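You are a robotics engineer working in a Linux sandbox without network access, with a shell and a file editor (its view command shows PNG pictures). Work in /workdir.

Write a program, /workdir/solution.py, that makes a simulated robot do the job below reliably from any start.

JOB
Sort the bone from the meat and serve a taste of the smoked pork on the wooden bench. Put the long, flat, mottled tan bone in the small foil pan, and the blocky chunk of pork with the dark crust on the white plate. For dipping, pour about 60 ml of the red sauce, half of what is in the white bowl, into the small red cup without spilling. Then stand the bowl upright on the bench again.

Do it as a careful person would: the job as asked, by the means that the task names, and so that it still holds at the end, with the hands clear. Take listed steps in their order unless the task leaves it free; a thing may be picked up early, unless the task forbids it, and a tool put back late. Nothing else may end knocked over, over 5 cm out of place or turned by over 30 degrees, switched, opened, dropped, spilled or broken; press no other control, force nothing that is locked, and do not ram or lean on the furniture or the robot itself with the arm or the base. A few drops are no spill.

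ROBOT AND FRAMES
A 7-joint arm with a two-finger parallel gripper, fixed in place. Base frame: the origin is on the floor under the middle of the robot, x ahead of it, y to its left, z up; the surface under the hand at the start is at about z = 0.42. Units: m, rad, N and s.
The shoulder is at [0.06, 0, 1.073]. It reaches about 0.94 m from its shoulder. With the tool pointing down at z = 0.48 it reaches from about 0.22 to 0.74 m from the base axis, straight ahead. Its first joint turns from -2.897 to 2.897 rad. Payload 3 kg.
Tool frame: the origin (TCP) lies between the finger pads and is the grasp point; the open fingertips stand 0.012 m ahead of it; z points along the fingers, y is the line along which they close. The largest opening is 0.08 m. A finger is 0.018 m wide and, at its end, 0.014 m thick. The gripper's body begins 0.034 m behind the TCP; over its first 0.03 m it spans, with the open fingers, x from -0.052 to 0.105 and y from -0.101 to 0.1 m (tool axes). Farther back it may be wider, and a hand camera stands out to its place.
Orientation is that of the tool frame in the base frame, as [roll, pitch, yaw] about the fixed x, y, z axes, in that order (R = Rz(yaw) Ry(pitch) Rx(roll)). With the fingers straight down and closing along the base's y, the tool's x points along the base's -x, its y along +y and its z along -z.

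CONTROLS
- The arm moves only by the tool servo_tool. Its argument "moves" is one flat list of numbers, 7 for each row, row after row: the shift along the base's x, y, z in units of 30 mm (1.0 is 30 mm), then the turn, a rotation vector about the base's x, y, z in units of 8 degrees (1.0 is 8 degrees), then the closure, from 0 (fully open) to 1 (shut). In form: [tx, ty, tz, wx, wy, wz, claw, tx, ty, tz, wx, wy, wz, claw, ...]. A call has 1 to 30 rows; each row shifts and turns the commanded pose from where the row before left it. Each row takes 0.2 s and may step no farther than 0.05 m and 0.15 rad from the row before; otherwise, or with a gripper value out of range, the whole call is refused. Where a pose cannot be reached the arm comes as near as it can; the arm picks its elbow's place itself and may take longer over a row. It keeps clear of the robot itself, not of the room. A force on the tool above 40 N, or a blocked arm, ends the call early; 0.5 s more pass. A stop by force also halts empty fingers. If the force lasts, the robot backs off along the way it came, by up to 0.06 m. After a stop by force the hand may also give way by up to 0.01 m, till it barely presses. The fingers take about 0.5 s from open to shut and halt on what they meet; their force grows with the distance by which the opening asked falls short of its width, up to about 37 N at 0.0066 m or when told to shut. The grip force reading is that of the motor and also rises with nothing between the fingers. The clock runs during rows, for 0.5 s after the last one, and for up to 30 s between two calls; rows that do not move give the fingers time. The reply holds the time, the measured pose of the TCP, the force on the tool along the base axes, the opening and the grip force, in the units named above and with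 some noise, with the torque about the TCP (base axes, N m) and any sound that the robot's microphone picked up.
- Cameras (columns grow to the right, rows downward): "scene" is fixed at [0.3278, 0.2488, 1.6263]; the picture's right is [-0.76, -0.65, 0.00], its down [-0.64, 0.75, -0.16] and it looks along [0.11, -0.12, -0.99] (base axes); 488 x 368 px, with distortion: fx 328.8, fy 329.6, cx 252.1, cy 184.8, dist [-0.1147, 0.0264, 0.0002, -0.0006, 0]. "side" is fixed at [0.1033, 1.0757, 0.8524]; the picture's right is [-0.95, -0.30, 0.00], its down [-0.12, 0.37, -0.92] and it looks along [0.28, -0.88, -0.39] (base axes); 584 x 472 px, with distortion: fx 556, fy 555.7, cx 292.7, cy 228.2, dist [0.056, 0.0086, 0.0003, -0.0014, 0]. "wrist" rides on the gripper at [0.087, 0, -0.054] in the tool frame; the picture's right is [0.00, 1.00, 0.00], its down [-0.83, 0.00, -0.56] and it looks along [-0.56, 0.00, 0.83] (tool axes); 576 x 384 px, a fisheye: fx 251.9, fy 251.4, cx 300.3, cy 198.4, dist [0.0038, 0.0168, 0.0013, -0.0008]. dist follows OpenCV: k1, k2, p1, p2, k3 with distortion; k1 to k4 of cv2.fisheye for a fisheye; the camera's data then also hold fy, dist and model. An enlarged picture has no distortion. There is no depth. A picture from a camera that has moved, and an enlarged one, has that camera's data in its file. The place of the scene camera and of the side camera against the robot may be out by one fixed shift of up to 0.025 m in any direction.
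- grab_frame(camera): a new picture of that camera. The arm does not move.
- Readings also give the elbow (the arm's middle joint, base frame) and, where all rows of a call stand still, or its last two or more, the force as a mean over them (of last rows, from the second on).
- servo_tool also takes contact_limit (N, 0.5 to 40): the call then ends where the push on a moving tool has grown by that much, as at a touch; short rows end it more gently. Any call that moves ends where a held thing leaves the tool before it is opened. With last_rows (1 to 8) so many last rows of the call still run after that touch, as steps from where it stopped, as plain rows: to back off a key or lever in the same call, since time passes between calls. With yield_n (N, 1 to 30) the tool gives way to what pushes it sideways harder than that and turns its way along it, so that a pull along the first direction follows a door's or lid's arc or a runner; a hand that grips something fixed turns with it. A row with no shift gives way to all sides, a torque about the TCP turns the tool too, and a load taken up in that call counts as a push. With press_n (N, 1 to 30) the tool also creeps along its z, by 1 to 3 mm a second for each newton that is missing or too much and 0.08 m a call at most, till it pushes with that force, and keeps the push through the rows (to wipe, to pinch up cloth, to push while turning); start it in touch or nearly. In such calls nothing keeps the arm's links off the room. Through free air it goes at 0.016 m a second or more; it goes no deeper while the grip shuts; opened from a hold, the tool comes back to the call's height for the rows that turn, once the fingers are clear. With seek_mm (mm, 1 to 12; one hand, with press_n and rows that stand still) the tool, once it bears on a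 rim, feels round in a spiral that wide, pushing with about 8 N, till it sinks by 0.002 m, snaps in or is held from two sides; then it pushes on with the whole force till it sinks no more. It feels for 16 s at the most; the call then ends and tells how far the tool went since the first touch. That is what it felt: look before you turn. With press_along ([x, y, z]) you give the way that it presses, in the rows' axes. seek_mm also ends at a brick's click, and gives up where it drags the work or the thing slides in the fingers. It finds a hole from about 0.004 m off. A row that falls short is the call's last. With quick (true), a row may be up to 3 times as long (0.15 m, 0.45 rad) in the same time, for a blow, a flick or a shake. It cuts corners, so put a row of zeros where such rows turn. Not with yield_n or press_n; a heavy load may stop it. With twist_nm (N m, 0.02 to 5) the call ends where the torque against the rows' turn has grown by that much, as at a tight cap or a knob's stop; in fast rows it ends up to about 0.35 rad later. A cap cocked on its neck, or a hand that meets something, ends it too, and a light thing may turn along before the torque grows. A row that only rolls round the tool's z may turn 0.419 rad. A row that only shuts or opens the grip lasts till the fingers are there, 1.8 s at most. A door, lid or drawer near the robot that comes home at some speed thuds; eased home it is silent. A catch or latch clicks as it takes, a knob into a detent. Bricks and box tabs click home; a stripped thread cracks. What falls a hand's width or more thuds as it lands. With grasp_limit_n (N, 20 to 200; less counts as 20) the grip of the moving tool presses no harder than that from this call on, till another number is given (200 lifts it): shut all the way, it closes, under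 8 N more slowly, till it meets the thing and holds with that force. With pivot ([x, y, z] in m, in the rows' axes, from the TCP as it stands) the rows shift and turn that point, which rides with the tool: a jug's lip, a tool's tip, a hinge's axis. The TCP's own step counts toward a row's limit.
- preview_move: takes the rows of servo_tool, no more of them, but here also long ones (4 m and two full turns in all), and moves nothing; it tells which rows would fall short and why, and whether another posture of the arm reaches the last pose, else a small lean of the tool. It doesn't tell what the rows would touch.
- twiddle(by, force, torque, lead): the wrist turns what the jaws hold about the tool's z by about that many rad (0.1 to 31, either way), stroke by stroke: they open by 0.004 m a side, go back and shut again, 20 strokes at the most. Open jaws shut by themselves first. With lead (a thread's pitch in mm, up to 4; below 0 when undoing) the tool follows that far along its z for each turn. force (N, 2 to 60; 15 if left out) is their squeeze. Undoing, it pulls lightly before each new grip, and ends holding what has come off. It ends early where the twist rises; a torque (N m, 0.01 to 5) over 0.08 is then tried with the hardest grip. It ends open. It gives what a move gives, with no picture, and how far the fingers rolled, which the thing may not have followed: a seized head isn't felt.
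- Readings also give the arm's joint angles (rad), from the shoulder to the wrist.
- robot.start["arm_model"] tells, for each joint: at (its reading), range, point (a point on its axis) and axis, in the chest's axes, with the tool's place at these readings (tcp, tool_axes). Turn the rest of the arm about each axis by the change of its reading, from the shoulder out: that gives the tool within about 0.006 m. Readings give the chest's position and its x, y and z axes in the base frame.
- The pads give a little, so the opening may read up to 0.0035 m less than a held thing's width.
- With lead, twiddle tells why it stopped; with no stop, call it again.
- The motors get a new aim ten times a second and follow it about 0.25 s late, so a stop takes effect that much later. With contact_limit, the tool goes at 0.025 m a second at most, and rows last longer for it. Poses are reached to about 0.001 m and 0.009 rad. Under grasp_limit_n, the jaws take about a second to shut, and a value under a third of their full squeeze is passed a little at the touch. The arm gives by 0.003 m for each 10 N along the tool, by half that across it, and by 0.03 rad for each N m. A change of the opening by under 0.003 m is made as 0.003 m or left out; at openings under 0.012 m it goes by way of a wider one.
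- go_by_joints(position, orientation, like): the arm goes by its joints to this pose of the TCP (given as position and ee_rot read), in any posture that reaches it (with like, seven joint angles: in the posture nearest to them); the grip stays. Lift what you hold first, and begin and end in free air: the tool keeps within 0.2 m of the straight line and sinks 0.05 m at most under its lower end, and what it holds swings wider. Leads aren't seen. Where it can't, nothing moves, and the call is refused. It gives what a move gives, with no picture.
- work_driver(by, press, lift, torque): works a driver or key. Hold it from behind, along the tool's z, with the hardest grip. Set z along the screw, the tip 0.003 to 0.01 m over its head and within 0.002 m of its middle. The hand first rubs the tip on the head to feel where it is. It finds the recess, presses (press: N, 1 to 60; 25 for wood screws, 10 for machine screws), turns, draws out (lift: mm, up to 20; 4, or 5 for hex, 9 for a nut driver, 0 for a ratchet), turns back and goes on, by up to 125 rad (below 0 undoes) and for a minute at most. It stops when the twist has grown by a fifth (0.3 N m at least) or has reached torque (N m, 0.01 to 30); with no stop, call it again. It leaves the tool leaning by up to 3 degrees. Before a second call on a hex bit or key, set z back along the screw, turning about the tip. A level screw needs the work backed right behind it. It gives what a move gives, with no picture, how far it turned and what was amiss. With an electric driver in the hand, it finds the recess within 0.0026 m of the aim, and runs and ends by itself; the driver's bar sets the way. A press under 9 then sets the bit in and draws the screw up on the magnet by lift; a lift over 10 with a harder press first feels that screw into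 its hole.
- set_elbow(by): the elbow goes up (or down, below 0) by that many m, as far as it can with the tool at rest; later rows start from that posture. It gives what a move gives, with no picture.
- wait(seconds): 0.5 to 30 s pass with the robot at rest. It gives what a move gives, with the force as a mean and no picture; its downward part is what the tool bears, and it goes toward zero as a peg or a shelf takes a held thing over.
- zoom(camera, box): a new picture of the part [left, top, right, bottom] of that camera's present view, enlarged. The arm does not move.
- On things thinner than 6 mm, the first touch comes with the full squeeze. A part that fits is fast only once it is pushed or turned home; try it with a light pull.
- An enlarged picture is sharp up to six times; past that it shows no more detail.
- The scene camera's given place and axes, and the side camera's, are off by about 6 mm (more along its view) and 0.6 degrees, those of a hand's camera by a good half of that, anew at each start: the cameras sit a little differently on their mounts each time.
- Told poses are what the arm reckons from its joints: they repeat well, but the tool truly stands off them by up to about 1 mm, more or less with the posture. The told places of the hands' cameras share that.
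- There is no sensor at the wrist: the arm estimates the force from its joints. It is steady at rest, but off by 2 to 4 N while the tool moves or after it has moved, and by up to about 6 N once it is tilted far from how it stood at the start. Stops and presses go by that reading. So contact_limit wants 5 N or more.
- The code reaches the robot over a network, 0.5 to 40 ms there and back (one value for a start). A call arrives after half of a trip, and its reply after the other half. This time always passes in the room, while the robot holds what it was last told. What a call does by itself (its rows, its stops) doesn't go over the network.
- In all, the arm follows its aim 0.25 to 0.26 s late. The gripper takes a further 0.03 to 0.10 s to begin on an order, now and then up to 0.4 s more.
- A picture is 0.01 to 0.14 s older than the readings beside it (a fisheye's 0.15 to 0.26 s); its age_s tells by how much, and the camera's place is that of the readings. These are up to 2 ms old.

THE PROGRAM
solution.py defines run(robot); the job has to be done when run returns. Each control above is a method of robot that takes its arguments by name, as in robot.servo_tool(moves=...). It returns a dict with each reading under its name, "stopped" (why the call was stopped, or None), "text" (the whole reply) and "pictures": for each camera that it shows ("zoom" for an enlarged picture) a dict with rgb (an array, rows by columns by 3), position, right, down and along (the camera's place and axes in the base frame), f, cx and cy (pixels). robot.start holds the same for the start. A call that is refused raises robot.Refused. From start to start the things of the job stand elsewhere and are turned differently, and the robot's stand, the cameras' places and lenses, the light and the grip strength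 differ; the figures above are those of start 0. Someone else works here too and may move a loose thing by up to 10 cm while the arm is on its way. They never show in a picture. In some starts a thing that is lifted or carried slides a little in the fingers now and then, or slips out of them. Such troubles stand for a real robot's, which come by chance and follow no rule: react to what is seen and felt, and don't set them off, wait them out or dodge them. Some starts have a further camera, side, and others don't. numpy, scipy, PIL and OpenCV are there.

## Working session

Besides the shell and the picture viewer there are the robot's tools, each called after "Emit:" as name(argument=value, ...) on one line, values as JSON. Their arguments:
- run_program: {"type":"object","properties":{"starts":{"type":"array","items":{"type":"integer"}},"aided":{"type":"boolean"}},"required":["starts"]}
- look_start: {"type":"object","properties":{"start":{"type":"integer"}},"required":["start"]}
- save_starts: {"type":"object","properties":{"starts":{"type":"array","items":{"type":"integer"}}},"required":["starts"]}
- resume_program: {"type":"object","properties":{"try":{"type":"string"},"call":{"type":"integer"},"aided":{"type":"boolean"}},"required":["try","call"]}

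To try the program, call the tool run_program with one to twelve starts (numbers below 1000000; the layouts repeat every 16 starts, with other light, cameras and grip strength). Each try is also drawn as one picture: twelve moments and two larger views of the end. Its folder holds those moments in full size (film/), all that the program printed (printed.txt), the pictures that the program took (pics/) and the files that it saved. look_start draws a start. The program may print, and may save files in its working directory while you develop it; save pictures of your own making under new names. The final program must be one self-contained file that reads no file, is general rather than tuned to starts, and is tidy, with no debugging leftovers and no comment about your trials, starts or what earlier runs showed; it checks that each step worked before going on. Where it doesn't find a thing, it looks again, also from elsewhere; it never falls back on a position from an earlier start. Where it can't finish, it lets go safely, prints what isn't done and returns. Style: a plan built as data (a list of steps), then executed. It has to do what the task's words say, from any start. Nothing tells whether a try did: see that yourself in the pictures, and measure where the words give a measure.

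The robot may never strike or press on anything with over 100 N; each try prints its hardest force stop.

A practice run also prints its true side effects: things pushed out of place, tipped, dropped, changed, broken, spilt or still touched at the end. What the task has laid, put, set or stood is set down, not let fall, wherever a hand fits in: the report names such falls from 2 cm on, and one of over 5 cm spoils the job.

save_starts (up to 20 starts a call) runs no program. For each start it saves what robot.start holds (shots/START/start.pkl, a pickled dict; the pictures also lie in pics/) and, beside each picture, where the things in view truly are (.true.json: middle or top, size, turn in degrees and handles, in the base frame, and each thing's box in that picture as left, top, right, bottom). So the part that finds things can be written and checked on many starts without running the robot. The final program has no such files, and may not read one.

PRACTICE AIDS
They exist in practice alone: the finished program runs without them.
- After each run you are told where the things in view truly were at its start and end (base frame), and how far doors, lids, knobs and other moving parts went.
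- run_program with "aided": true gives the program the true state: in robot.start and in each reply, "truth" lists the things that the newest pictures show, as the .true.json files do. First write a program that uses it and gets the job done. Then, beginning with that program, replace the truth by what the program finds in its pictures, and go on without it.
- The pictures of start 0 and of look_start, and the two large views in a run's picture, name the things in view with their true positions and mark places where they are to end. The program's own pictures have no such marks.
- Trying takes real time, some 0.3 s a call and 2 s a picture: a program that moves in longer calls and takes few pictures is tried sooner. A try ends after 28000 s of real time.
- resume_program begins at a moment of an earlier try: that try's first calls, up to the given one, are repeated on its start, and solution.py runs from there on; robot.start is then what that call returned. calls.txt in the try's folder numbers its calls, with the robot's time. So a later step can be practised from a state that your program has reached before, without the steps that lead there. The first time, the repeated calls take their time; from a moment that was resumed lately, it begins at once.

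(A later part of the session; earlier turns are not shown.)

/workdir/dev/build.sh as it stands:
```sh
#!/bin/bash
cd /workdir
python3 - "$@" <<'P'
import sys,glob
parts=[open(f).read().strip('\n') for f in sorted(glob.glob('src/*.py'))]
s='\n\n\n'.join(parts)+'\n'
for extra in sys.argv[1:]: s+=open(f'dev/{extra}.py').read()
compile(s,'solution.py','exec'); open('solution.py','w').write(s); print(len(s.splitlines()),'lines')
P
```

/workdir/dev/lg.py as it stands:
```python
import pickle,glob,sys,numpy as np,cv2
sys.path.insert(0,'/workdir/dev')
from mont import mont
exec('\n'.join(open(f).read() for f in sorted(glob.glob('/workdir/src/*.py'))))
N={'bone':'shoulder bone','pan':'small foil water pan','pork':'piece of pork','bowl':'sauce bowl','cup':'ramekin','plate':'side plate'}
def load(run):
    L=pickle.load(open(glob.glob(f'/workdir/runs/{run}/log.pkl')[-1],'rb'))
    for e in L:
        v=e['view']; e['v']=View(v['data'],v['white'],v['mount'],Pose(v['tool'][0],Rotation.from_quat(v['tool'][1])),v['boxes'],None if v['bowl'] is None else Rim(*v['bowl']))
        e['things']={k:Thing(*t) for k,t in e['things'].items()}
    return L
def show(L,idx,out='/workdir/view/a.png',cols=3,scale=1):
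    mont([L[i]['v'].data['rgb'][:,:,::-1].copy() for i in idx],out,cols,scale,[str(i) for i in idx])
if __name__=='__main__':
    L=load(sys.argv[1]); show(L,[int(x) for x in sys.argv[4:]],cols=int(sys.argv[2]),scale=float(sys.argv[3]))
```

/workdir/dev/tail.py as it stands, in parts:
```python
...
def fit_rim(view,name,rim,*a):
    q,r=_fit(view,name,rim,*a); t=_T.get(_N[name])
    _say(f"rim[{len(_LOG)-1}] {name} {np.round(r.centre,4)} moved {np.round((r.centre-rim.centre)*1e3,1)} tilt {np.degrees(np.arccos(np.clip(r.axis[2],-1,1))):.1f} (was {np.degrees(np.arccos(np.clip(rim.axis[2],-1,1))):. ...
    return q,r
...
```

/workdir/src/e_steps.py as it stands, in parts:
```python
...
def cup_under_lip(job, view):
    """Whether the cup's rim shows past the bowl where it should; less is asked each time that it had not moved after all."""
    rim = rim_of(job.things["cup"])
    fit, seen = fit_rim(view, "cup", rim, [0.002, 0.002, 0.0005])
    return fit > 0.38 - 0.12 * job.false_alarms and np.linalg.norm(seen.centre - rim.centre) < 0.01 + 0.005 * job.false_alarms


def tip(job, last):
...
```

```bash
cd /workdir && cat src/b_vision.py src/d_planning.py
```

```text
# ---------------------------------------------------------------- pictures

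def log_colour(rgb):
    """Red over green, green over blue and brightness, as logarithms."""
    logs = np.log(rgb.astype(np.float32) + 6)
    return np.stack([logs[..., 0] - logs[..., 1], logs[..., 1] - logs[..., 2], logs.mean(-1)], -1)


def bench_colour(pictures):
    """The colour of the sunlit wood that fills most of the pictures."""
    pixels = np.concatenate([cv2.blur(p["rgb"], (3, 3))[:len(p["rgb"]) * 2 // 3:2, ::2].reshape(-1, 3) for p in pictures])
    colours = log_colour(pixels[pixels.sum(1) > 90])
    light = np.percentile(colours[:, 2], 70)
    return np.append(np.median(colours[np.abs(colours[:, 2] - light) < 0.2, :2], 0), light).astype(np.float32)


class Camera:
    """Projects points. The mount is a correction of the camera's told place, in its own axes."""

    def __init__(self, picture, mount=np.zeros(3)):
        self.data = picture
        self.axes = np.stack([picture["right"], picture["down"], picture["along"]], 1)
        self.position = picture["position"] + self.axes @ mount

    def project(self, points):
        """Columns, rows, and whether each point falls in the picture."""
        x, y, z = np.moveaxis((points - self.position) @ self.axes, -1, 0)
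        off_axis = np.arctan2(np.hypot(x, y), z)
        model, k = self.data.get("model"), self.data.get("dist")
        if model == "fisheye":
            t = off_axis ** 2
            scale = off_axis * (1 + t * (k[0] + t * (k[1] + t * (k[2] + t * k[3])))) / (np.hypot(x, y) + 1e-9)
            a, b, ahead = x * scale, y * scale, off_axis < 1.1
        else:
            a, b, ahead = x / np.maximum(z, 1e-3), y / np.maximum(z, 1e-3), off_axis < (0.85 if model else 1.12)
            if model:
                r = a * a + b * b
                gain = 1 + r * (k[0] + r * (k[1] + r * k[4]))
                a, b = (a * gain + 2 * k[2] * a * b + k[3] * (r + 2 * a * a),
                        b * gain + 2 * k[3] * a * b + k[2] * (r + 2 * b * b))
        column = self.data["cx"] + self.data["f"] * a
        row = self.data["cy"] + self.data.get("fy", self.data["f"]) * b
        rows, columns = self.data["rgb"].shape[:2]
        return column, row, ahead & (column > 1) & (row > 1) & (column < columns - 2) & (row < rows - 2)


class View(Camera):
    """A picture whose colours are measured against the bench's, without the parts that the hand and its load hide."""

    def __init__(self, picture, white, mount=np.zeros(3), tool=None, boxes=(), bowl=None):
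        super().__init__(picture, mount)
        self.white, self.tool, self.boxes, self.bowl = white, tool, boxes, bowl

    def through(self, points, rim, radius):
        """Whether the lines of sight to the points pass through a disc."""
        rays = points - self.position
        share = (rim.centre - self.position) @ rim.axis / (rays @ rim.axis + 1e-12)
        miss = np.linalg.norm(self.position + share[..., None] * rays - rim.centre, axis=-1)
        return (share > 0) & (share < 1) & (miss < radius)

    def clear(self, points):
        """Whether the lines of sight to the points miss the boxes of the tool frame and a held bowl."""
        free = np.ones(points.shape[:-1], bool)
        if self.tool is not None:
            eye = self.tool.R.inv().apply(self.position - self.tool.p)
            inverse = 1 / ((points - self.position) @ self.tool.R.as_matrix() + 1e-12)
            for low, high in self.boxes:
                one, other = (low - 0.002 - eye) * inverse, (high + 0.002 - eye) * inverse
                enter, leave = np.minimum(one, other).max(-1), np.maximum(one, other).min(-1)
                free &= (enter > leave) | (enter > 1) | (leave < 0)
        if self.bowl is not None:
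            for height, radius in zip(*BOWL_OUTSIDE):
                free &= ~self.through(points, section(self.bowl, "bowl", height), radius + 0.002)
        return free

    def sample(self, points, blur=0.7):
        """Colours at a two-dimensional array of points, and whether each is seen."""
        column, row, inside = self.project(points)
        smooth = cv2.GaussianBlur(self.data["rgb"].astype(np.float32), (0, 0), blur)
        colour = log_colour(cv2.remap(smooth, column.astype(np.float32), row.astype(np.float32), cv2.INTER_LINEAR))
        colour -= self.white
        colour[..., :2] -= 0.04 * np.clip(colour[..., 2:], -1, 0)  # shade is bluer than sunlight
        return colour, inside & self.clear(points)

    def pixels(self, length, point):
        return self.data["f"] * length / np.linalg.norm(point - self.position)


def evidence(colour, kind):
    """How well each colour fits a kind of surface, from 0 to 1."""
    a, b, light = np.moveaxis(colour, -1, 0)
    if kind == "red":
        return ramp(a - 1.3 * b, 0.14, 0.28) * ramp(a, 0.05, 0.12)
    if kind == "tan":
        return ramp(a + b, 0.05, 0.15) * ramp(a - b, 0.11, 0.06)
    if kind == "meat":
        return ramp(a + b, 0.16, 0.3) * ramp(b, 0.02, 0.07) * ramp(a - b, -0.015, 0.025) * ramp(a, 0.6, 0.45)
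    if kind == "pork":
        return np.maximum(evidence(colour, "meat"), ramp(light, -0.55, -0.95) * (0.5 + 0.5 * ramp(a - b, 0.04, 0.08)))
    return ramp(a + b, -0.08, -0.2) * ramp(light, -0.9, -0.5)  # foil, which mirrors the sky


class Layer:
    """A view laid flat on a level plane."""

    def __init__(self, view, xs, ys, z):
        self.step = xs[1] - xs[0]
        points = np.stack(np.broadcast_arrays(xs[:, None], ys[None, :], z), -1)
        blur = np.clip(0.5 * view.pixels(self.step, points[len(xs) // 2, len(ys) // 2]), 0.7, 4.0)
        self.colour, seen = view.sample(points, blur)
        self.bearing = np.arctan2(view.position[1] - points[..., 1], view.position[0] - points[..., 0])
        self.seen = cv2.erode(seen.astype(np.uint8), np.ones((3, 3), np.uint8)).astype(np.float32)
        dx, dy = np.gradient(self.colour * np.float32([1.5, 1.5, 1.0]), axis=(0, 1))
        strength = (dx * dx + dy * dy).sum(-1) + 0.04 ** 2
        self.edges = (dx * dx - dy * dy).sum(-1) / strength, 2 * (dx * dy).sum(-1) / strength

    def total(self, image, kernel):
        return cv2.filter2D((image * self.seen).astype(np.float32), -1, kernel.astype(np.float32),
                            borderType=cv2.BORDER_CONSTANT)

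    def band(self, d, low, high):
        return ramp(d, low - self.step / 2, low + self.step / 2) * ramp(d, high + self.step / 2, high - self.step / 2)

    def cover(self, kernel):
        return self.total(1.0, kernel) / kernel.sum()

    def mean(self, image, d, low, high):
        """The image's mean between two distances from an outline, for each place of the outline."""
        kernel = self.band(d, low, high)
        return self.total(image, kernel) / (kernel.sum() * np.maximum(self.cover(kernel), 0.3))

    def facing(self, image, d, low, high):
        """Like the mean, but the side of the outline that faces the camera counts for it and the far side against."""
        kernel = self.band(d, low, high)
        nx, ny = np.array(np.gradient(d, self.step)) * kernel / kernel.sum()
        return self.total(image * np.cos(self.bearing), nx) + self.total(image * np.sin(self.bearing), ny)

    def edge(self, d, inset):
        """How well the picture's edges follow an outline, and the part of the outline that is seen."""
        kernel = np.exp(-0.5 * ((d + inset) / max(0.6 * self.step, 0.0011)) ** 2)
        nx, ny = np.gradient(d, self.step)
        agree = self.total(self.edges[0], kernel * (nx * nx - ny * ny)) + self.total(self.edges[1], kernel * 2 * nx * ny)
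        cover = self.cover(kernel)
        return np.maximum(agree, 0) / (kernel.sum() * np.maximum(cover, 0.4)), cover


def match(name, view, xs, ys, yaws, base):
    """The thing's fit at each yaw and place, from 0 to 1, and how much of it the view would show there."""
    top = Layer(view, xs, ys, base + HEIGHT[name] - {"pork": 0.006, "bone": 0.005}.get(name, 0.0))
    size = {"pan": 0.14, "plate": 0.115, "bowl": 0.08, "bone": 0.09}.get(name, 0.058)
    grid = np.arange(-int(size / top.step), int(size / top.step) + 1) * top.step
    light = top.colour[..., 2]
    kind = evidence(top.colour, {"bone": "tan", "pan": "foil", "pork": "pork"}.get(name, "red"))
    if name == "pork":
        foot = Layer(view, xs, ys, base + 0.002)
        kind = np.minimum(kind, evidence(foot.colour, "pork"))
        top_meat, foot_meat = evidence(top.colour, "meat"), evidence(foot.colour, "meat")
    fits, covers = [], []
    for yaw in yaws:
        d = outline(name, grid[:, None], grid[None, :], yaw)
        edge, cover = top.edge(d, {"bowl": 0.001, "cup": 0.002}.get(name, 0.0))
        if name == "bowl":
            fit = edge * ramp(top.mean(kind, d, -1, -0.012), 0.04, 0.2)
        elif name == "cup":
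            near_wall = top.mean(kind, d, -0.003, 0.006) + top.facing(kind, d, -0.003, 0.006)
            far_lining = top.mean(kind, d, -0.01, -0.005) - top.facing(kind, d, -0.01, -0.005)
            fit = edge * ramp(near_wall - far_lining, 0.0, 0.2)
        elif name == "plate":
            fit = edge * ramp(top.mean(light, d, -0.014, -0.003) - top.mean(light, d, 0.003, 0.014), 0.08, 0.3)
        elif name == "pan":
            fit = edge * ramp(top.mean(kind, d, -0.01, 0.0) - top.mean(kind, d, 0.003, 0.012), 0.05, 0.4)
        elif name == "bone":
            fit = (top.mean(kind, d, -1, 0.0) - top.mean(kind, d, 0.002, 0.016)) * (0.8 + 0.2 * edge)
        else:
            body = top.mean(kind, d, -1, 0.0) - 0.7 * top.mean(kind, d, 0.002, 0.014)
            faces = (foot.facing(foot_meat, d, -0.007, 0.0) - foot.facing(foot_meat, d, 0.0, 0.007)
                     + top.facing(top_meat, d, 0.0, 0.007) - top.facing(top_meat, d, -0.007, 0.0))
            fit = np.maximum(body, 0) * (0.2 + 1.57 * np.maximum(faces, 0)) * (0.8 + 0.4 * edge) * ramp(foot.mean(foot_meat, d, -1, 0.0), 0.02, 0.1)
        fits.append(fit)
        covers.append(cover)
    return np.array(fits), np.array(covers)


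def search(name, views, centre, reach, step, yaws, base):
    """The best place of a thing within the reach (along x and y) of the centre."""
    rim = {"pan": 0.14, "plate": 0.115}.get(name, 0.09)
    pad = int(rim / step)
    xs, ys = (centre[k] + step * np.arange(-int(reach[k] / step) - pad, int(reach[k] / step) + pad + 1) for k in (0, 1))
    total, weights = 0.0, 0.0
    for view in views:
        fit, cover = match(name, view, xs, ys, yaws, base)
        aside = np.hypot(xs[:, None] - view.position[0], ys[None, :] - view.position[1]) / (view.position[2] - base)
        weight = ramp(cover, 0.15, 0.4) * (0.3 + 0.7 * cover) * ramp(aside, 3.0, 1.2)
        total, weights = total + weight * fit, weights + weight
    score = (total / np.maximum(weights, 0.55))[:, pad:-pad, pad:-pad]
    k, i, j = np.unravel_index(np.argmax(score), score.shape)
    return Thing(name, np.array([xs[pad + i], ys[pad + j]]), float(yaws[k]), base, float(score[k, i, j]))


def locate(name, views, centre, reach, base=BENCH):
    """A coarse search and then a fine one."""
    period, count = {"bone": (2 * np.pi, 36), "pan": (np.pi, 30), "pork": (np.pi / 2, 9)}.get(name, (0.0, 1))
    rough = search(name, views, centre, reach, 0.003 if name == "cup" else 0.004, np.arange(count) * period / count, base)
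    yaws = rough.yaw + np.linspace(-1, 1, 11 if period else 1) * period / count
    if name == "bone":
        yaws = np.concatenate([yaws, yaws + np.pi])
    step = 0.001 if len(views) == 1 else 0.002
    return search(name, views, rough.xy, (0.008, 0.008), step, yaws, base)


def rim_edges(name, rim, eye, angles):
    """The edges that show on a vessel's rim, as (points at each angle, whether each shows from the eye)."""
    everywhere = np.ones(len(angles), bool)
    if name == "cup":
        return [(circle(rim, CUP_LINING, angles), everywhere)]
    heights = np.linspace(0.009, HEIGHT["bowl"], 80)
    radii = np.polyval(np.polyfit(*np.array(BOWL_OUTSIDE)[:, 2:], 4), heights)
    wall = np.array([circle(section(rim, name, z), r, angles) for z, r in zip(heights, radii)])
    normals = circle(rim, 1.0, angles) - rim.centre - np.gradient(radii, heights)[:, None, None] * rim.axis
    facing = ((normals * (eye - wall)).sum(-1) > 0).sum(0)
    belly = wall[-np.maximum(facing, 1), np.arange(len(angles))]
    return [(wall[-1], everywhere), (circle(rim, INSIDE[name][1][-1], angles), facing > 0), (belly, facing > 25)]


def fit_rim(view, name, rim, shift, turn=0.0, pivot=None):
    """How well a vessel's rim can follow the picture's edges, from 0 to 1, and the pose at which it does.

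    The search spreads by the shift along the pivot's axes and by the turn about them, and narrows from round to round.
    """
    pivot = pivot or frame(rim.centre, 0.0)
    curves, shown = map(np.array, zip(*rim_edges(name, rim, view.position, np.linspace(0, 2 * np.pi, 120))))
    column, row, inside = view.project(curves)
    seen = shown & inside & view.clear(curves)
    if seen[0].mean() < 0.15:
        return 0.0, rim
    outward = np.arctan2(np.gradient(column, axis=1), -np.gradient(row, axis=1))[seen][:, None]
    points = carried(inverse(pivot), curves[seen])
    random = np.random.default_rng(0)
    mean, spread = np.zeros(6), np.diag(np.append(np.broadcast_to(shift, 3), np.broadcast_to(turn, 3)) ** 2 + 1e-14)
    for blur in (0.0016, 0.0008, 0.0004):
        sigma = max(view.pixels(blur, rim.centre), 0.8)
        slopes = np.gradient(cv2.GaussianBlur(log_colour(view.data["rgb"]) * np.float32(sigma), (0, 0), sigma), axis=(0, 1))
        for _ in range(6):
            trials = random.multivariate_normal(mean, spread, 600)
            column, row, _ = view.project(carried(compose(pivot, Pose(trials[:, :3], Rotation.from_rotvec(trials[:, 3:]))), points))
            dy, dx = (cv2.remap(s, column.astype(np.float32), row.astype(np.float32), cv2.INTER_LINEAR) for s in slopes)
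            across, along = dx * np.cos(outward) + dy * np.sin(outward), dy * np.cos(outward) - dx * np.sin(outward)
            contrast = across[..., 0] if name == "cup" else np.linalg.norm(across, axis=-1) - 2 * np.linalg.norm(along, axis=-1)
            contrast = np.maximum(contrast, 0)
            fits = (contrast / (contrast + 0.02)).mean(1)
            best = np.argsort(-fits)[:30]
            spread = 0.3 * spread + 0.7 * (trials[best] - mean).T @ (trials[best] - mean) / len(best)
            mean = trials[best].mean(0)
    moved = compose(compose(pivot, Pose(mean[:3], Rotation.from_rotvec(mean[3:]))), inverse(pivot))
    return float(fits.max()), Rim(moved.p + moved.R.apply(rim.centre), moved.R.apply(rim.axis))


def sauce_in(view, name, rim):
    """The ml in an upright vessel, from the height at which its wall gives way to the sauce; None if that isn't seen."""
    heights, radii = INSIDE[name]
    levels = np.arange(heights[0] - 0.002, BRIM[name] + 0.002, 0.0002)
    angles = np.linspace(0, 2 * np.pi, 240)
    wall = np.array([circle(section(rim, name, z), np.interp(z, heights, radii), angles) for z in levels])
    colour, seen = view.sample(wall, max(view.pixels(0.0003, rim.centre), 0.7))
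    seen &= view.through(wall, rim, radii[-1] - 0.001)
    pale = cv2.blur(colour[..., 2] - 2 * (colour[..., 0] - colour[..., 1]), (1, 7))
    rise, seen = np.clip(pale[10:] - pale[:-10], -0.6, 0.6), seen[10:] & seen[:-10]
    step = cv2.blur((rise * seen).sum(1) / np.maximum(seen.sum(1), 40), (1, 5)).ravel()
    return sauce_up_to(name, levels[5 + np.argmax(step)]) if step.max() > 0.15 else None
# ---------------------------------------------------------------- choosing poses

def slack(pose):
    """Roughly the reach that is left at a low pose, where the shoulder's joint limit holds the elbow up."""
    elbow = SHOULDER + 0.299 * toward(azimuth(pose.p)) - 0.131 * UP
    along = pose.R.apply(UP)
    arm = elbow - pose.p + 0.207 * along
    height = (arm * along).sum(-1)
    return 0.388 - np.hypot(height, np.sqrt((arm * arm).sum(-1) - height ** 2) - 0.088)


def strain(pose):
    """A cost for a wrist that is turned far round or drawn close to the column."""
    twist = np.abs(heading_of(pose) - azimuth(pose.p))
    return np.interp(twist, [0, 1.75, 2.5, np.pi], [0, 0.0035, 0.01, 0.2]) + 0.2 * np.maximum(0.29 - extent(pose.p), 0)


def hand_points(opening):
    """Points on the underside of the fingers, the hand's body and its camera."""
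    slabs = [([-0.03, -0.101], [0.03, 0.101], -0.034), ([-0.052, -0.025], [0.105, 0.025], -0.034)]
    slabs += [(low[:2], high[:2], high[2]) for low, high in hand_boxes(opening)[1:]]
    return np.array([(x, y, z) for low, high, z in slabs
                     for x, y in product(*(np.linspace(a, b, int((b - a) / 0.022) + 2) for a, b in zip(low, high)))])


def thing_points(name):
    """Points on the underside of a thing, in its own frame."""
    if name == "bowl":
        return np.concatenate([circle(Rim(z * UP, UP), r, np.linspace(0, 2 * np.pi, 24, endpoint=False))
                               for z, r in zip(*BOWL_OUTSIDE)])
    along = np.linspace(-1, 1, 5) * (0.064 if name == "bone" else 0.025)
    return np.array([(u, side * (bone_width(u) / 2 - 0.003 if name == "bone" else 0.025), 0.0)
                     for u in along for side in (-1, 1)])


def crowding(things, points):
    """A cost that grows as the points come near the things; it is prohibitive where they meet."""
    cost = 0.0
    for margin, price in ((0.0, 1.0), (0.004, 0.03), (0.008, 0.015), (0.012, 0.008), (0.018, 0.004), (0.026, 0.002)):
        top = surface(things, points, margin)
        cost = cost + price * ((top > BENCH) & (points[..., 2] < top + 0.001 + 0.3 * margin)).any(-1)
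    return cost


def lift_needed(things, points, margin):
    return (surface(things, points, margin) - points[..., 2]).max(-1)


def ranked(poses, cost):
    """The cheapest of the poses as (cost, pose), best first."""
    return [(cost[k], Pose(poses.p[k], poses.R[int(k)])) for k in np.argsort(cost)[:30] if cost[k] < 0.5]


def cheapest_first(entries):
    return [entry[1:] for entry in sorted(entries, key=lambda entry: entry[0]) if entry[0] < 0.5]


def options(*choices):
    return np.array(list(product(*choices))).T


def hover(pose, lowest):
    """The pose, raised until the point that hangs the given way under the TCP clears everything."""
    return raised(pose, max(OVERHEAD + lowest, pose.p[2] + 0.03))


def grasps(thing, others, now, misses):
    """Poses in which to take the bone across its width or the pork by two faces, as (cost, pose), best first."""
    if thing.name == "bone":  # its edge is thin, so the fingertips go down to the bench, lowest at its wide side
        turn, along, roll, pitch = options((0, np.pi), np.arange(-0.04, 0.041, 0.01), (-0.04, 0, 0.04), np.linspace(-0.2, 0.3, 6))
        depth = FINGERTIP * np.cos(pitch) + 0.042 * np.abs(roll) + 0.009 * np.abs(np.sin(pitch))
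        cost = 0.15 * np.abs(along - (0.01, -0.01, 0.025)[misses % 3]) + 0.8 * np.abs(roll)
        cost += 0.04 * np.maximum(-pitch * np.cos(turn), 0) + 0.03 * np.maximum(-pitch, 0)
    else:
        turn, depth, roll, pitch = options(np.arange(4) * np.pi / 2, (0.03, 0.037), (-0.1, 0, 0.1), (-0.24, -0.12, 0, 0.12, 0.24))
        along, cost = 0 * turn, 0.5 * (depth - 0.03)
    p = at(thing.xy, thing.base) + along[:, None] * toward(thing.yaw) + depth[:, None] * UP
    poses = Pose(p, pointing_down(thing.yaw + turn) * Rotation.from_rotvec(np.stack([roll, pitch, 0 * roll], 1)))
    give = 0.005 if thing.base > BENCH else 0.0  # in a dish the hand may touch its floor
    cost += crowding(others, carried(poses, hand_points(OPENING[thing.name])) + give * UP) + strain(poses)
    cost += 0.08 * np.abs(roll) + 0.03 * np.abs(pitch) + 3 * np.maximum(0.003 - slack(poses), 0)
    return ranked(poses, cost + 0.001 * np.abs(heading_of(poses) - heading_of(now)))


def taken(thing, pose, gap):
    """The thing as a load, drawn to the middle between fingers that have shut at the pose."""
    grip = compose(inverse(pose), frame(at(thing.xy, thing.base), thing.yaw))
    return Load(thing.name, Pose(grip.p * [1, 0, 1], grip.R), pose, gap)


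def placings(load, dish, others, now):
    """Poses in which the load lies in the dish, or hangs as little over it as can be, as (cost, pose), best first."""
    shifts = np.arange(-0.04, 0.041, 0.01)
    turn, x, y, lean = options(np.radians(np.arange(-140, 141, 10 if load.name == "bone" else 35)), shifts, shifts,
                               (0, 0.08, 0.16) if load.name == "bone" else (0, 0.05))
    outward = azimuth(dish.xy)
    yaw = outward + turn - heading_of(inverse(load.grip))
    lying = frame(at(dish.xy, BENCH) + np.stack([x, y, 0 * x], 1), yaw)
    lying = Pose(lying.p, tipped(outward, -lean) * lying.R)
    poses, body = compose(lying, inverse(load.grip)), carried(lying, thing_points(load.name))
    hand = carried(poses, hand_points(load.gap + RELEASE))
    rests = lift_needed([dish], body, 0.0)
    lift = np.max([rests, lift_needed([dish] + others, hand, 0.005) + 0.003, -slack(poses) / 0.72], 0)
    cost = lift + np.maximum(lift - rests - 0.012, 0) + lift_needed([dish], body, 0.005) + 0.08 * np.hypot(x, y)
    cost += 0.02 * lean + strain(poses) + 0.001 * np.abs(heading_of(poses) - heading_of(now))
    return ranked(Pose(poses.p + lift[:, None] * UP, poses.R), cost)


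def food_grasps(thing, dish, others, now, misses):
    """The grasps, best first by how well the thing can then be laid in the dish."""
    found = []
    for cost, pose in grasps(thing, others + [dish], now, misses):
        ways = placings(taken(thing, pose, 0.045), dish, others, pose)
        found.append((cost + (ways[0][0] if ways else 0.3), pose))
    return [pose for pose, in cheapest_first(found)]


def detour(start, goal, things):
    """Poses on the way, set aside so that a load that slips would land among the things and not in the sauce."""
    marks = [blend(start, goal, share) for share in np.linspace(0, 1, 5)]
    sideways = np.cross(UP, goal.p - start.p)
    if np.linalg.norm(sideways) < 0.1:
        return []
    offsets = options([0.0], *[np.arange(-0.2, 0.201, 0.025)] * 3, [0.0]).T
    corners = np.array([mark.p for mark in marks]) + offsets[..., None] * sideways / np.linalg.norm(sideways)
    legs = np.diff(corners, axis=1)
    points = corners[:, :-1, None] + np.linspace(0.05, 0.95, 10)[:, None] * legs[:, :, None]
    ring = toward(np.linspace(0, 2 * np.pi, 12, endpoint=False))[:, :2]
    patches = [thing.xy + RADIUS.get(thing.name, 0.07) * ring for thing in things] + [start.p[:2] + 0.05 * ring]
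    sides = ConvexHull(np.concatenate(patches)).equations
    outside = (points[..., :2] @ sides[:, :2].T + sides[:, 2]).max(-1)
    risk = ramp(outside, -0.05, 0.0) + 5 * np.maximum(outside, 0) + 3 * ramp(np.abs(extent(points) - 0.5), 0.2, 0.23)
    risk += sum(ramp(distance_from(thing, points), 0.055, 0.015) for thing in things if thing.name in BRIM)
    best = np.argmin((np.linalg.norm(legs, axis=-1) * (0.1 + risk.mean(-1))).sum(-1))
    return [Pose(corners[best, k], marks[k].R) for k in (1, 2, 3)]


def bowl_grip(side):
    """The bowl's pose in the tool frame when its wall is pinched across from the pouring lip, which lies along its x."""
    R = tipped(0.0, -BOWL_FLARE) * pointing_down(side * np.pi / 2)
    return inverse(Pose(np.array([0.0015 - RADIUS["bowl"], 0.0, HEIGHT["bowl"]]) + 0.016 * R.apply(UP), R))


def pouring(grip, cup, bearing, tilt):
    """The tool's pose for the bowl tilted toward the bearing, with its lip as low over the cup as it safely goes."""
    R = tipped(bearing, tilt) * frame(0, bearing).R
    lip = at(cup.xy, cup.base + HEIGHT["cup"]) - 0.012 * toward(bearing)
    bowl = Pose(lip - R.apply([RADIUS["bowl"], 0.0, HEIGHT["bowl"]]), R)
    lift = lift_needed([cup], carried(bowl, thing_points("bowl")), 0.008) + 0.008
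    return compose(Pose(bowl.p + lift * UP, R), inverse(grip))


def bearings(grip, place):
    """Bearings of the bowl's lip for which the hand faces away from the robot, as near to that as may be first."""
    return azimuth(place) - heading_of(inverse(grip)) + np.radians([0, 20, -20, 40, -40, 60, -60, 80, -80, 100, -100])


def pour_ways(grip, cup, others):
    """Bearings to pour along, as (cost, bearing), best first."""
    ways = []
    for bearing in bearings(grip, cup.xy):
        poses = [pouring(grip, cup, bearing, np.radians(tilt)) for tilt in (22, 35, 50)]
        points = np.concatenate([carried(compose(pose, grip), thing_points("bowl")) for pose in poses])
        ways.append((crowding(others, points) + max(strain(pose) for pose in poses), bearing))
    return sorted(way for way in ways if way[0] < 0.5)


def bowl_grasps(bowl, cup, others, now):
    """Poses in which to pinch the bowl's wall, best first."""
    found = []
    for grip in (bowl_grip(1), bowl_grip(-1)):
        ways = pour_ways(grip, cup, others)
        for bearing in bearings(grip, bowl.xy) if ways else ():
            pose = compose(frame(at(bowl.xy, bowl.base), bearing), inverse(grip))
            cost = crowding(others + [cup], carried(pose, hand_points(OPENING["bowl"]))) + strain(pose) + ways[0][0]
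            found.append((cost + 0.001 * abs(heading_of(pose) - heading_of(now)), pose, grip))
    return cheapest_first(found)
```

```bash
cd /workdir && cat dev/tail.py dev/sum.sh dev/ev6.py dev/moves.py; ls runs | tail -20
```

```text
# ======== development logging
import pickle as _pk, time as _tm, traceback as _tb
_LOG=[]; _TXT=[]; _T={}
_N={'bone':'shoulder bone','pan':'small foil water pan','pork':'piece of pork','bowl':'sauce bowl','cup':'ramekin','plate':'side plate'}
_J=[None]
def _say(*a): _TXT.append(f"{_J[0].arm.state['t'] if _J[0] else 0:6.1f} "+' '.join(str(x) for x in a))
class _R:
    def __init__(s,r): s.r=r; s.start=r.start; s.Refused=r.Refused; s.n=0
    def __getattr__(s,k):
        def f(**kw):
            o=getattr(s.r,k)(**kw); s.n+=1
            for t in o.get('truth',[]): _T[t['name']]=t
            if k=='servo_tool':
                _TXT.append(f"   #{s.n} t{o['t']:.1f} n{len(kw['moves'])//7} p{o['position']} e{o['ee_rot']} F{o['force']} gap{o['finger_gap']} {o['finger_force']} {(o['stopped'] or '')[:110]} {[ (q,o[q]) for q in o if 'reach' in q]}")
            if k=='preview_move' and 'would fall short' in o: _TXT.append('   preview: '+str(o['would fall short'])[:170])
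            return o
        return f
_view=Job.view
def _v(self,picture):
    v=_view(self,picture)
    if not _LOG or _LOG[-1]['view']['data'] is not picture:
        _LOG.append(dict(call=self.robot.n,t=self.arm.state['t'],view=dict(data=picture,white=v.white,mount=self.mount,tool=(v.tool.p,v.tool.R.as_quat()),boxes=v.boxes,bowl=None if v.bowl is None else tuple(v.bowl)),truth=dict(_T),step=_S[-1],things={k:tuple(t) for k,t in self.things.items()}))
    return v
Job.view=_v
_S=['']
_locate=locate
def locate(name,views,centre,reach,base=BENCH):
    th=_locate(name,views,centre,reach,base); t=_T.get(_N[name]); e=''
    if t:
        per={'bone':360,'pan':180,'pork':90}.get(name)
        e=f"err {np.linalg.norm(th.xy-t['centre'][:2])*1e3:.0f}"+(f"/{wrap(np.degrees(th.yaw)-t['yaw'],per):+.0f}" if per else '')
    _say(f"see[{len(_LOG)-1}] {name} r{reach[0]} {np.round(th.xy,3)} {np.degrees(th.yaw):.0f} s{th.score:.2f}{'' if th.score>=SURE[name] else ' LOW'} z{views[0].tool.p[2]:.3f} {e}")
    return th
_fit=fit_rim
def fit_rim(view,name,rim,*a):
    q,r=_fit(view,name,rim,*a); t=_T.get(_N[name])
    _say(f"rim[{len(_LOG)-1}] {name} {np.round(r.centre,4)} moved {np.round((r.centre-rim.centre)*1e3,1)} tilt {np.degrees(np.arccos(np.clip(r.axis[2],-1,1))):.1f} (was {np.degrees(np.arccos(np.clip(rim.axis[2],-1,1))):.1f}) q{q:.2f}",(t['centre'],t['tilt']) if t else '')
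    return q,r
_si=sauce_in
def sauce_in(*a):
    r=_si(*a); _say('sauce',a[1],r); return r
def _wrap(f):
    def g(job,*a):
        _J[0]=job; _S.append(f.__name__+str(a)); _say('==',f.__name__,a)
        try: return f(job,*a)
        except Trouble as e: _say('TROUBLE',e); raise
        finally:
            if f.__name__=='calibrate': _say('mount',np.round(job.mount*1e3,1))
    return g
PLAN=[(t,[(_wrap(a[0]),*a[1:]) for a in acts]) for t,acts in PLAN]
_run=run
def run(robot):
    for t in robot.start.get('truth',[]): _T[t['name']]=t
    try: _run(_R(robot))
    except Exception: print(_tb.format_exc()[-700:])
    finally:
        open('log.txt','w').write('\n'.join(_TXT)+'\n'); _pk.dump(_LOG,open('log.pkl','wb'))
#!/bin/bash
for d in runs/$1_start*; do echo "${d#runs/}: $(grep ' sauce ' $d/log.txt | awk '{printf "%s %.0f; ", $3, $4}') tilt $(grep 'rim.*bowl' $d/log.txt | sed 's/.*tilt \([0-9.]*\).*/\1/' | sort -n | tail -1) LOW $(grep -c LOW $d/log.txt) prev $(grep -c preview $d/log.txt) mincup $(grep 'rim.*cup' $d/log.txt | sed 's/.* q\([0-9.]*\).*/\1/' | sort -n | head -1) $(grep TROUBLE $d/log.txt | tr '\n' ';')"; done
import sys;sys.path.insert(0,'dev')
from lg import *
rng=np.random.default_rng(1); T=[];F=[]
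for r in sys.argv[1:]:
    L=load(r); idx=[i for i,e in enumerate(L) if 'pour' in e['step'] and e['v'].bowl is not None and np.degrees(np.arccos(e['v'].bowl.axis[2]))>28]
    for i in idx:
        e=L[i]; v=e['v']; cup=e['things']['cup']; true=np.array(e['truth'][N['cup']]['centre'][:2])
        def q(off):
            f,rim=fit_rim(v,'cup',rim_of(cup._replace(xy=true+off)),[0.002,0.002,0.0005]); return f,np.linalg.norm(rim.centre[:2]-true-off)*1e3
        T.append(q(0))
        for k in range(3):
            d=rng.uniform(.02,.1); F.append((*q(d*toward(rng.uniform(0,7))[:2]),d*1e3))
    print(r,' '.join(f"{a:.2f}/{b:.0f}" for a,b in T[-len(idx):]),flush=True)
T,F=np.array(T),np.array(F); np.savez('/tmp/q.npz',T=T,F=F)
for bar in (.3,.35,.4,.45,.5):
    print(bar,'true ok',np.mean((T[:,0]>bar)&(T[:,1]<10)).round(3),'false ok',np.mean((F[:,0]>bar)&(F[:,1]<10)).round(3))
print(np.round(F[(F[:,0]>.4)&(F[:,1]<10)],2))
import sys,glob,pickle,numpy as np
for f in sorted(sum((glob.glob(f'runs/{a}*/log.pkl') for a in sys.argv[1:]),[])):
    L=pickle.load(open(f,'rb')); last={}
    for i,e in enumerate(L):
        for k,t in e['truth'].items():
            if 'centre' not in t: continue
            c=np.array(t['centre'])
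            held=('bone' in k and 'bone' in e['step'] and 'pick' not in e['step']) or ('pork' in k and 'pork' in e['step'] and 'pick' not in e['step']) or ('bowl' in k and (e['view']['bowl'] is not None or 'served' in e['step']))
            if k in last and np.linalg.norm(c-last[k])>0.008 and not held: print(f.split('/')[1],i,f"t{e['t']:.0f}",e['step'],k,np.round((c-last[k])*1e3))
            last[k]=c
019_start37
019_start40
019_start45
020_start48
020_start49
020_start50
020_start51
020_start52
020_start53
020_start54
020_start55
021_start56
021_start57
021_start58
021_start59
021_start60
021_start61
021_start62
021_start63
022_start60
```

```bash
cd /workdir && python3 - <<'P'
f='src/e_steps.py'; s=open(f).read()
old="""    fit, seen = fit_rim(view, "cup", rim, [0.002, 0.002, 0.0005])
    return fit > 0.38 - 0.12 * job.false_alarms and np.linalg.norm(seen.centre - rim.centre) < 0.01 + 0.005 * job.false_alarms
"""
new="""    fit, seen = fit_rim(view, "cup", rim, [0.002, 0.002, 0.0005])
    miss = np.linalg.norm(seen.centre[:2] - rim.centre[:2])
    return fit > 0.38 - 0.12 * job.false_alarms and miss < 0.01 + 0.005 * job.false_alarms
"""
assert old in s; open(f,'w').write(s.replace(old,new))
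P
dev/build.sh tail; cat runs/022_start60/printed.txt | head; cat dev/exp_rel.py
```

```text
1311 lines
start 103.6 [0.549 0.124 0.445] [0.591, 0.119, 0.437] 174.0 5 0.0478
open 106.8 [0.55  0.123 0.445] [0.59, 0.11, 0.431] 174.0 18 0.0629
0.01 107.7 [0.55  0.124 0.455] [0.589, 0.109, 0.437] 175.0 30 0.0629
0.02 108.7 [0.55  0.123 0.466] [0.586, 0.11, 0.43] 171.0 5 0.0629
0.04 109.6 [0.549 0.123 0.485] [0.586, 0.11, 0.43] 171.0 5 0.0629
0.06 110.5 [0.55  0.123 0.505] [0.586, 0.11, 0.43] 171.0 5 0.0629
0.08 111.4 [0.549 0.124 0.526] [0.586, 0.11, 0.43] 171.0 5 0.0629


def run(robot):
    arm=Arm(robot); arm.claw=1.0
    def rep(tag):
        o=robot.grab_frame(camera='wrist'); t=[t for t in o['truth'] if t['name']=='shoulder bone']
        if t: print(tag,arm.state['t'],np.round(arm.pose.p,3),t[0]['centre'],t[0]['yaw'],t[0]['tilt'],arm.gap)
    rep('start')
    arm.fingers(arm.gap+RELEASE,6); rep('open')
    pose=arm.pose
    for d in (.01,.02,.04,.06,.08):
        arm.move(backed(pose,d)); rep(d)
```

Emit:
run_program(starts=[60,58,64,65,66,67], aided=true)

```text
start 60: the program ran to its end; ended at 432 s after 190 calls; force stops 0; side effects: none; picture: runs/023_start60/film.png
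truly, at the start (base frame, m): shoulder bone middle [0.393, 0.121, 0.426], turned 123.0 degrees; small foil water pan middle [0.59, 0.118, 0.445], turned -7.0 degrees; piece of pork middle [0.629, -0.08, 0.447], turned -79.0 degrees; side plate middle [0.44, -0.484, 0.43], turned 76.0 degrees; sauce bowl middle [0.466, -0.149, 0.451], turned -177.0 degrees; ramekin middle [0.402, -0.294, 0.443], turned -79.0 degrees; right deck bench top [0.54, -0.15, 0.42], turned -90.0 degrees
truly, at the end (base frame, m): shoulder bone middle [0.516, 0.147, 0.43], turned 169.0 degrees; small foil water pan middle [0.518, 0.165, 0.445], turned 3.0 degrees; piece of pork middle [0.437, -0.486, 0.453], turned -140.0 degrees; side plate middle [0.44, -0.484, 0.43], turned 76.0 degrees; sauce bowl middle [0.468, -0.151, 0.451], turned -175.0 degrees; ramekin middle [0.402, -0.294, 0.443], turned -79.0 degrees; right deck bench top [0.54, -0.15, 0.42], turned -90.0 degrees
About 54 ml of sauce are in the cup.
The job is done.

start 58: the program ran to its end; ended at 450 s after 191 calls; force stops 0; side effects: none; picture: runs/023_start58/film.png
truly, at the start (base frame, m): shoulder bone middle [0.568, 0.03, 0.426], turned -45.0 degrees; small foil water pan middle [0.709, -0.111, 0.445], turned -135.0 degrees; piece of pork middle [0.58, -0.211, 0.447], turned 138.0 degrees; side plate middle [0.194, -0.436, 0.43], turned -115.0 degrees; sauce bowl middle [0.429, -0.089, 0.451], turned 39.0 degrees; ramekin middle [0.33, -0.267, 0.443], turned 93.0 degrees; right deck bench top [0.24, -0.453, 0.42], turned -135.0 degrees
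truly, at the end (base frame, m): shoulder bone middle [0.709, -0.106, 0.43], turned -123.0 degrees; small foil water pan middle [0.709, -0.111, 0.445], turned -135.0 degrees; piece of pork middle [0.198, -0.44, 0.453], turned 20.0 degrees; side plate middle [0.194, -0.436, 0.43], turned -115.0 degrees; sauce bowl middle [0.43, -0.093, 0.451], turned 38.0 degrees; ramekin middle [0.33, -0.267, 0.443], turned 93.0 degrees; right deck bench top [0.24, -0.453, 0.42], turned -135.0 degrees
About 61 ml of sauce are in the cup.
The job is done.

start 64: the program ran to its end; ended at 465 s after 199 calls; force stops 0; side effects: none; picture: runs/023_start64/film.png
truly, at the start (base frame, m): shoulder bone middle [0.347, 0.209, 0.426], turned 2.0 degrees; small foil water pan middle [0.603, 0.352, 0.445], turned -119.0 degrees; piece of pork middle [0.59, 0.064, 0.447], turned -133.0 degrees; side plate middle [0.579, -0.309, 0.43], turned 96.0 degrees; sauce bowl middle [0.428, 0.021, 0.451], turned -75.0 degrees; ramekin middle [0.336, -0.188, 0.443], turned -35.0 degrees; right deck bench top [0.49, 0.15, 0.42], turned -90.0 degrees
truly, at the end (base frame, m): shoulder bone middle [0.608, 0.357, 0.43], turned 53.0 degrees; small foil water pan middle [0.604, 0.352, 0.445], turned -119.0 degrees; piece of pork middle [0.579, -0.309, 0.453], turned -121.0 degrees; side plate middle [0.579, -0.309, 0.43], turned 96.0 degrees; sauce bowl middle [0.43, 0.018, 0.451], turned -75.0 degrees; ramekin middle [0.336, -0.188, 0.443], turned -35.0 degrees; right deck bench top [0.49, 0.15, 0.42], turned -90.0 degrees
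Trying to put the bone in the foil pan: a move was stopped.
While letting go: the bone slipped out of the fingers.
About 59 ml of sauce are in the cup.
The job is done.

start 65: the program ran to its end; ended at 438 s after 182 calls; force stops 0; side effects: none; picture: runs/023_start65/film.png
truly, at the start (base frame, m): shoulder bone middle [0.35, 0.168, 0.426], turned -61.0 degrees; small foil water pan middle [0.627, 0.258, 0.445], turned 82.0 degrees; piece of pork middle [0.574, -0.279, 0.447], turned 174.0 degrees; side plate middle [0.408, -0.557, 0.43], turned -87.0 degrees; sauce bowl middle [0.448, -0.096, 0.451], turned -155.0 degrees; ramekin middle [0.364, -0.28, 0.443], turned -176.0 degrees; right deck bench top [0.49, -0.1, 0.42], turned -90.0 degrees; meat claw middle [0.45, 0.357, 0.431], turned -90.0 degrees
truly, at the end (base frame, m): shoulder bone middle [0.628, 0.26, 0.43], turned -95.0 degrees; small foil water pan middle [0.627, 0.258, 0.445], turned 82.0 degrees; piece of pork middle [0.408, -0.559, 0.453], turned 123.0 degrees; side plate middle [0.408, -0.557, 0.43], turned -87.0 degrees; sauce bowl middle [0.449, -0.096, 0.451], turned -155.0 degrees; ramekin middle [0.364, -0.28, 0.443], turned -176.0 degrees; right deck bench top [0.49, -0.1, 0.42], turned -90.0 degrees
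About 61 ml of sauce are in the cup.
The job is done.

start 66: the program ran to its end; ended at 622 s after 303 calls; force stops 0; side effects: none; picture: runs/023_start66/film.png
truly, at the start (base frame, m): shoulder bone middle [0.38, 0.331, 0.426], turned 0.0 degrees; small foil water pan middle [0.58, 0.331, 0.445], turned -90.0 degrees; piece of pork middle [0.552, 0.071, 0.447], turned 69.0 degrees; side plate middle [0.509, -0.326, 0.43], turned 142.0 degrees; sauce bowl middle [0.354, 0.138, 0.451], turned -103.0 degrees; ramekin middle [0.492, -0.07, 0.443], turned -146.0 degrees; right deck bench top [0.49, -0.25, 0.42], turned -90.0 degrees
truly, at the end (base frame, m): shoulder bone middle [0.57, 0.34, 0.43], turned 73.0 degrees; small foil water pan middle [0.58, 0.331, 0.445], turned -90.0 degrees; piece of pork middle [0.513, -0.328, 0.453], turned 59.0 degrees; side plate middle [0.509, -0.326, 0.43], turned 142.0 degrees; sauce bowl middle [0.353, 0.138, 0.451], turned -103.0 degrees; ramekin middle [0.492, -0.07, 0.443], turned -146.0 degrees; right deck bench top [0.49, -0.25, 0.42], turned -90.0 degrees
Trying to put the bone in the foil pan: the pan is not where it was at each look.
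Trying to put the bone in the foil pan: the pan is not where it was at each look.
Trying to put the bone in the foil pan: the pan is not where it was at each look.
About 60 ml of sauce are in the cup.
The job is done.

start 67: the program ran to its end; ended at 442 s after 187 calls; force stops 0; side effects: none; picture: runs/023_start67/film.png
truly, at the start (base frame, m): shoulder bone middle [0.462, 0.315, 0.426], turned -165.0 degrees; small foil water pan middle [0.661, 0.305, 0.445], turned -85.0 degrees; piece of pork middle [0.63, 0.021, 0.447], turned 51.0 degrees; side plate middle [0.573, -0.381, 0.43], turned 153.0 degrees; sauce bowl middle [0.441, 0.143, 0.451], turned -123.0 degrees; ramekin middle [0.508, -0.08, 0.443], turned 29.0 degrees; right deck bench top [0.54, -0.1, 0.42], turned -90.0 degrees
truly, at the end (base frame, m): shoulder bone middle [0.653, 0.314, 0.43], turned 95.0 degrees; small foil water pan middle [0.661, 0.305, 0.445], turned -85.0 degrees; piece of pork middle [0.575, -0.383, 0.453], turned 56.0 degrees; side plate middle [0.573, -0.381, 0.43], turned 153.0 degrees; sauce bowl middle [0.444, 0.142, 0.451], turned -125.0 degrees; ramekin middle [0.508, -0.08, 0.443], turned 29.0 degrees; right deck bench top [0.54, -0.1, 0.42], turned -90.0 degrees
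About 61 ml of sauce are in the cup.
The job is done.
```

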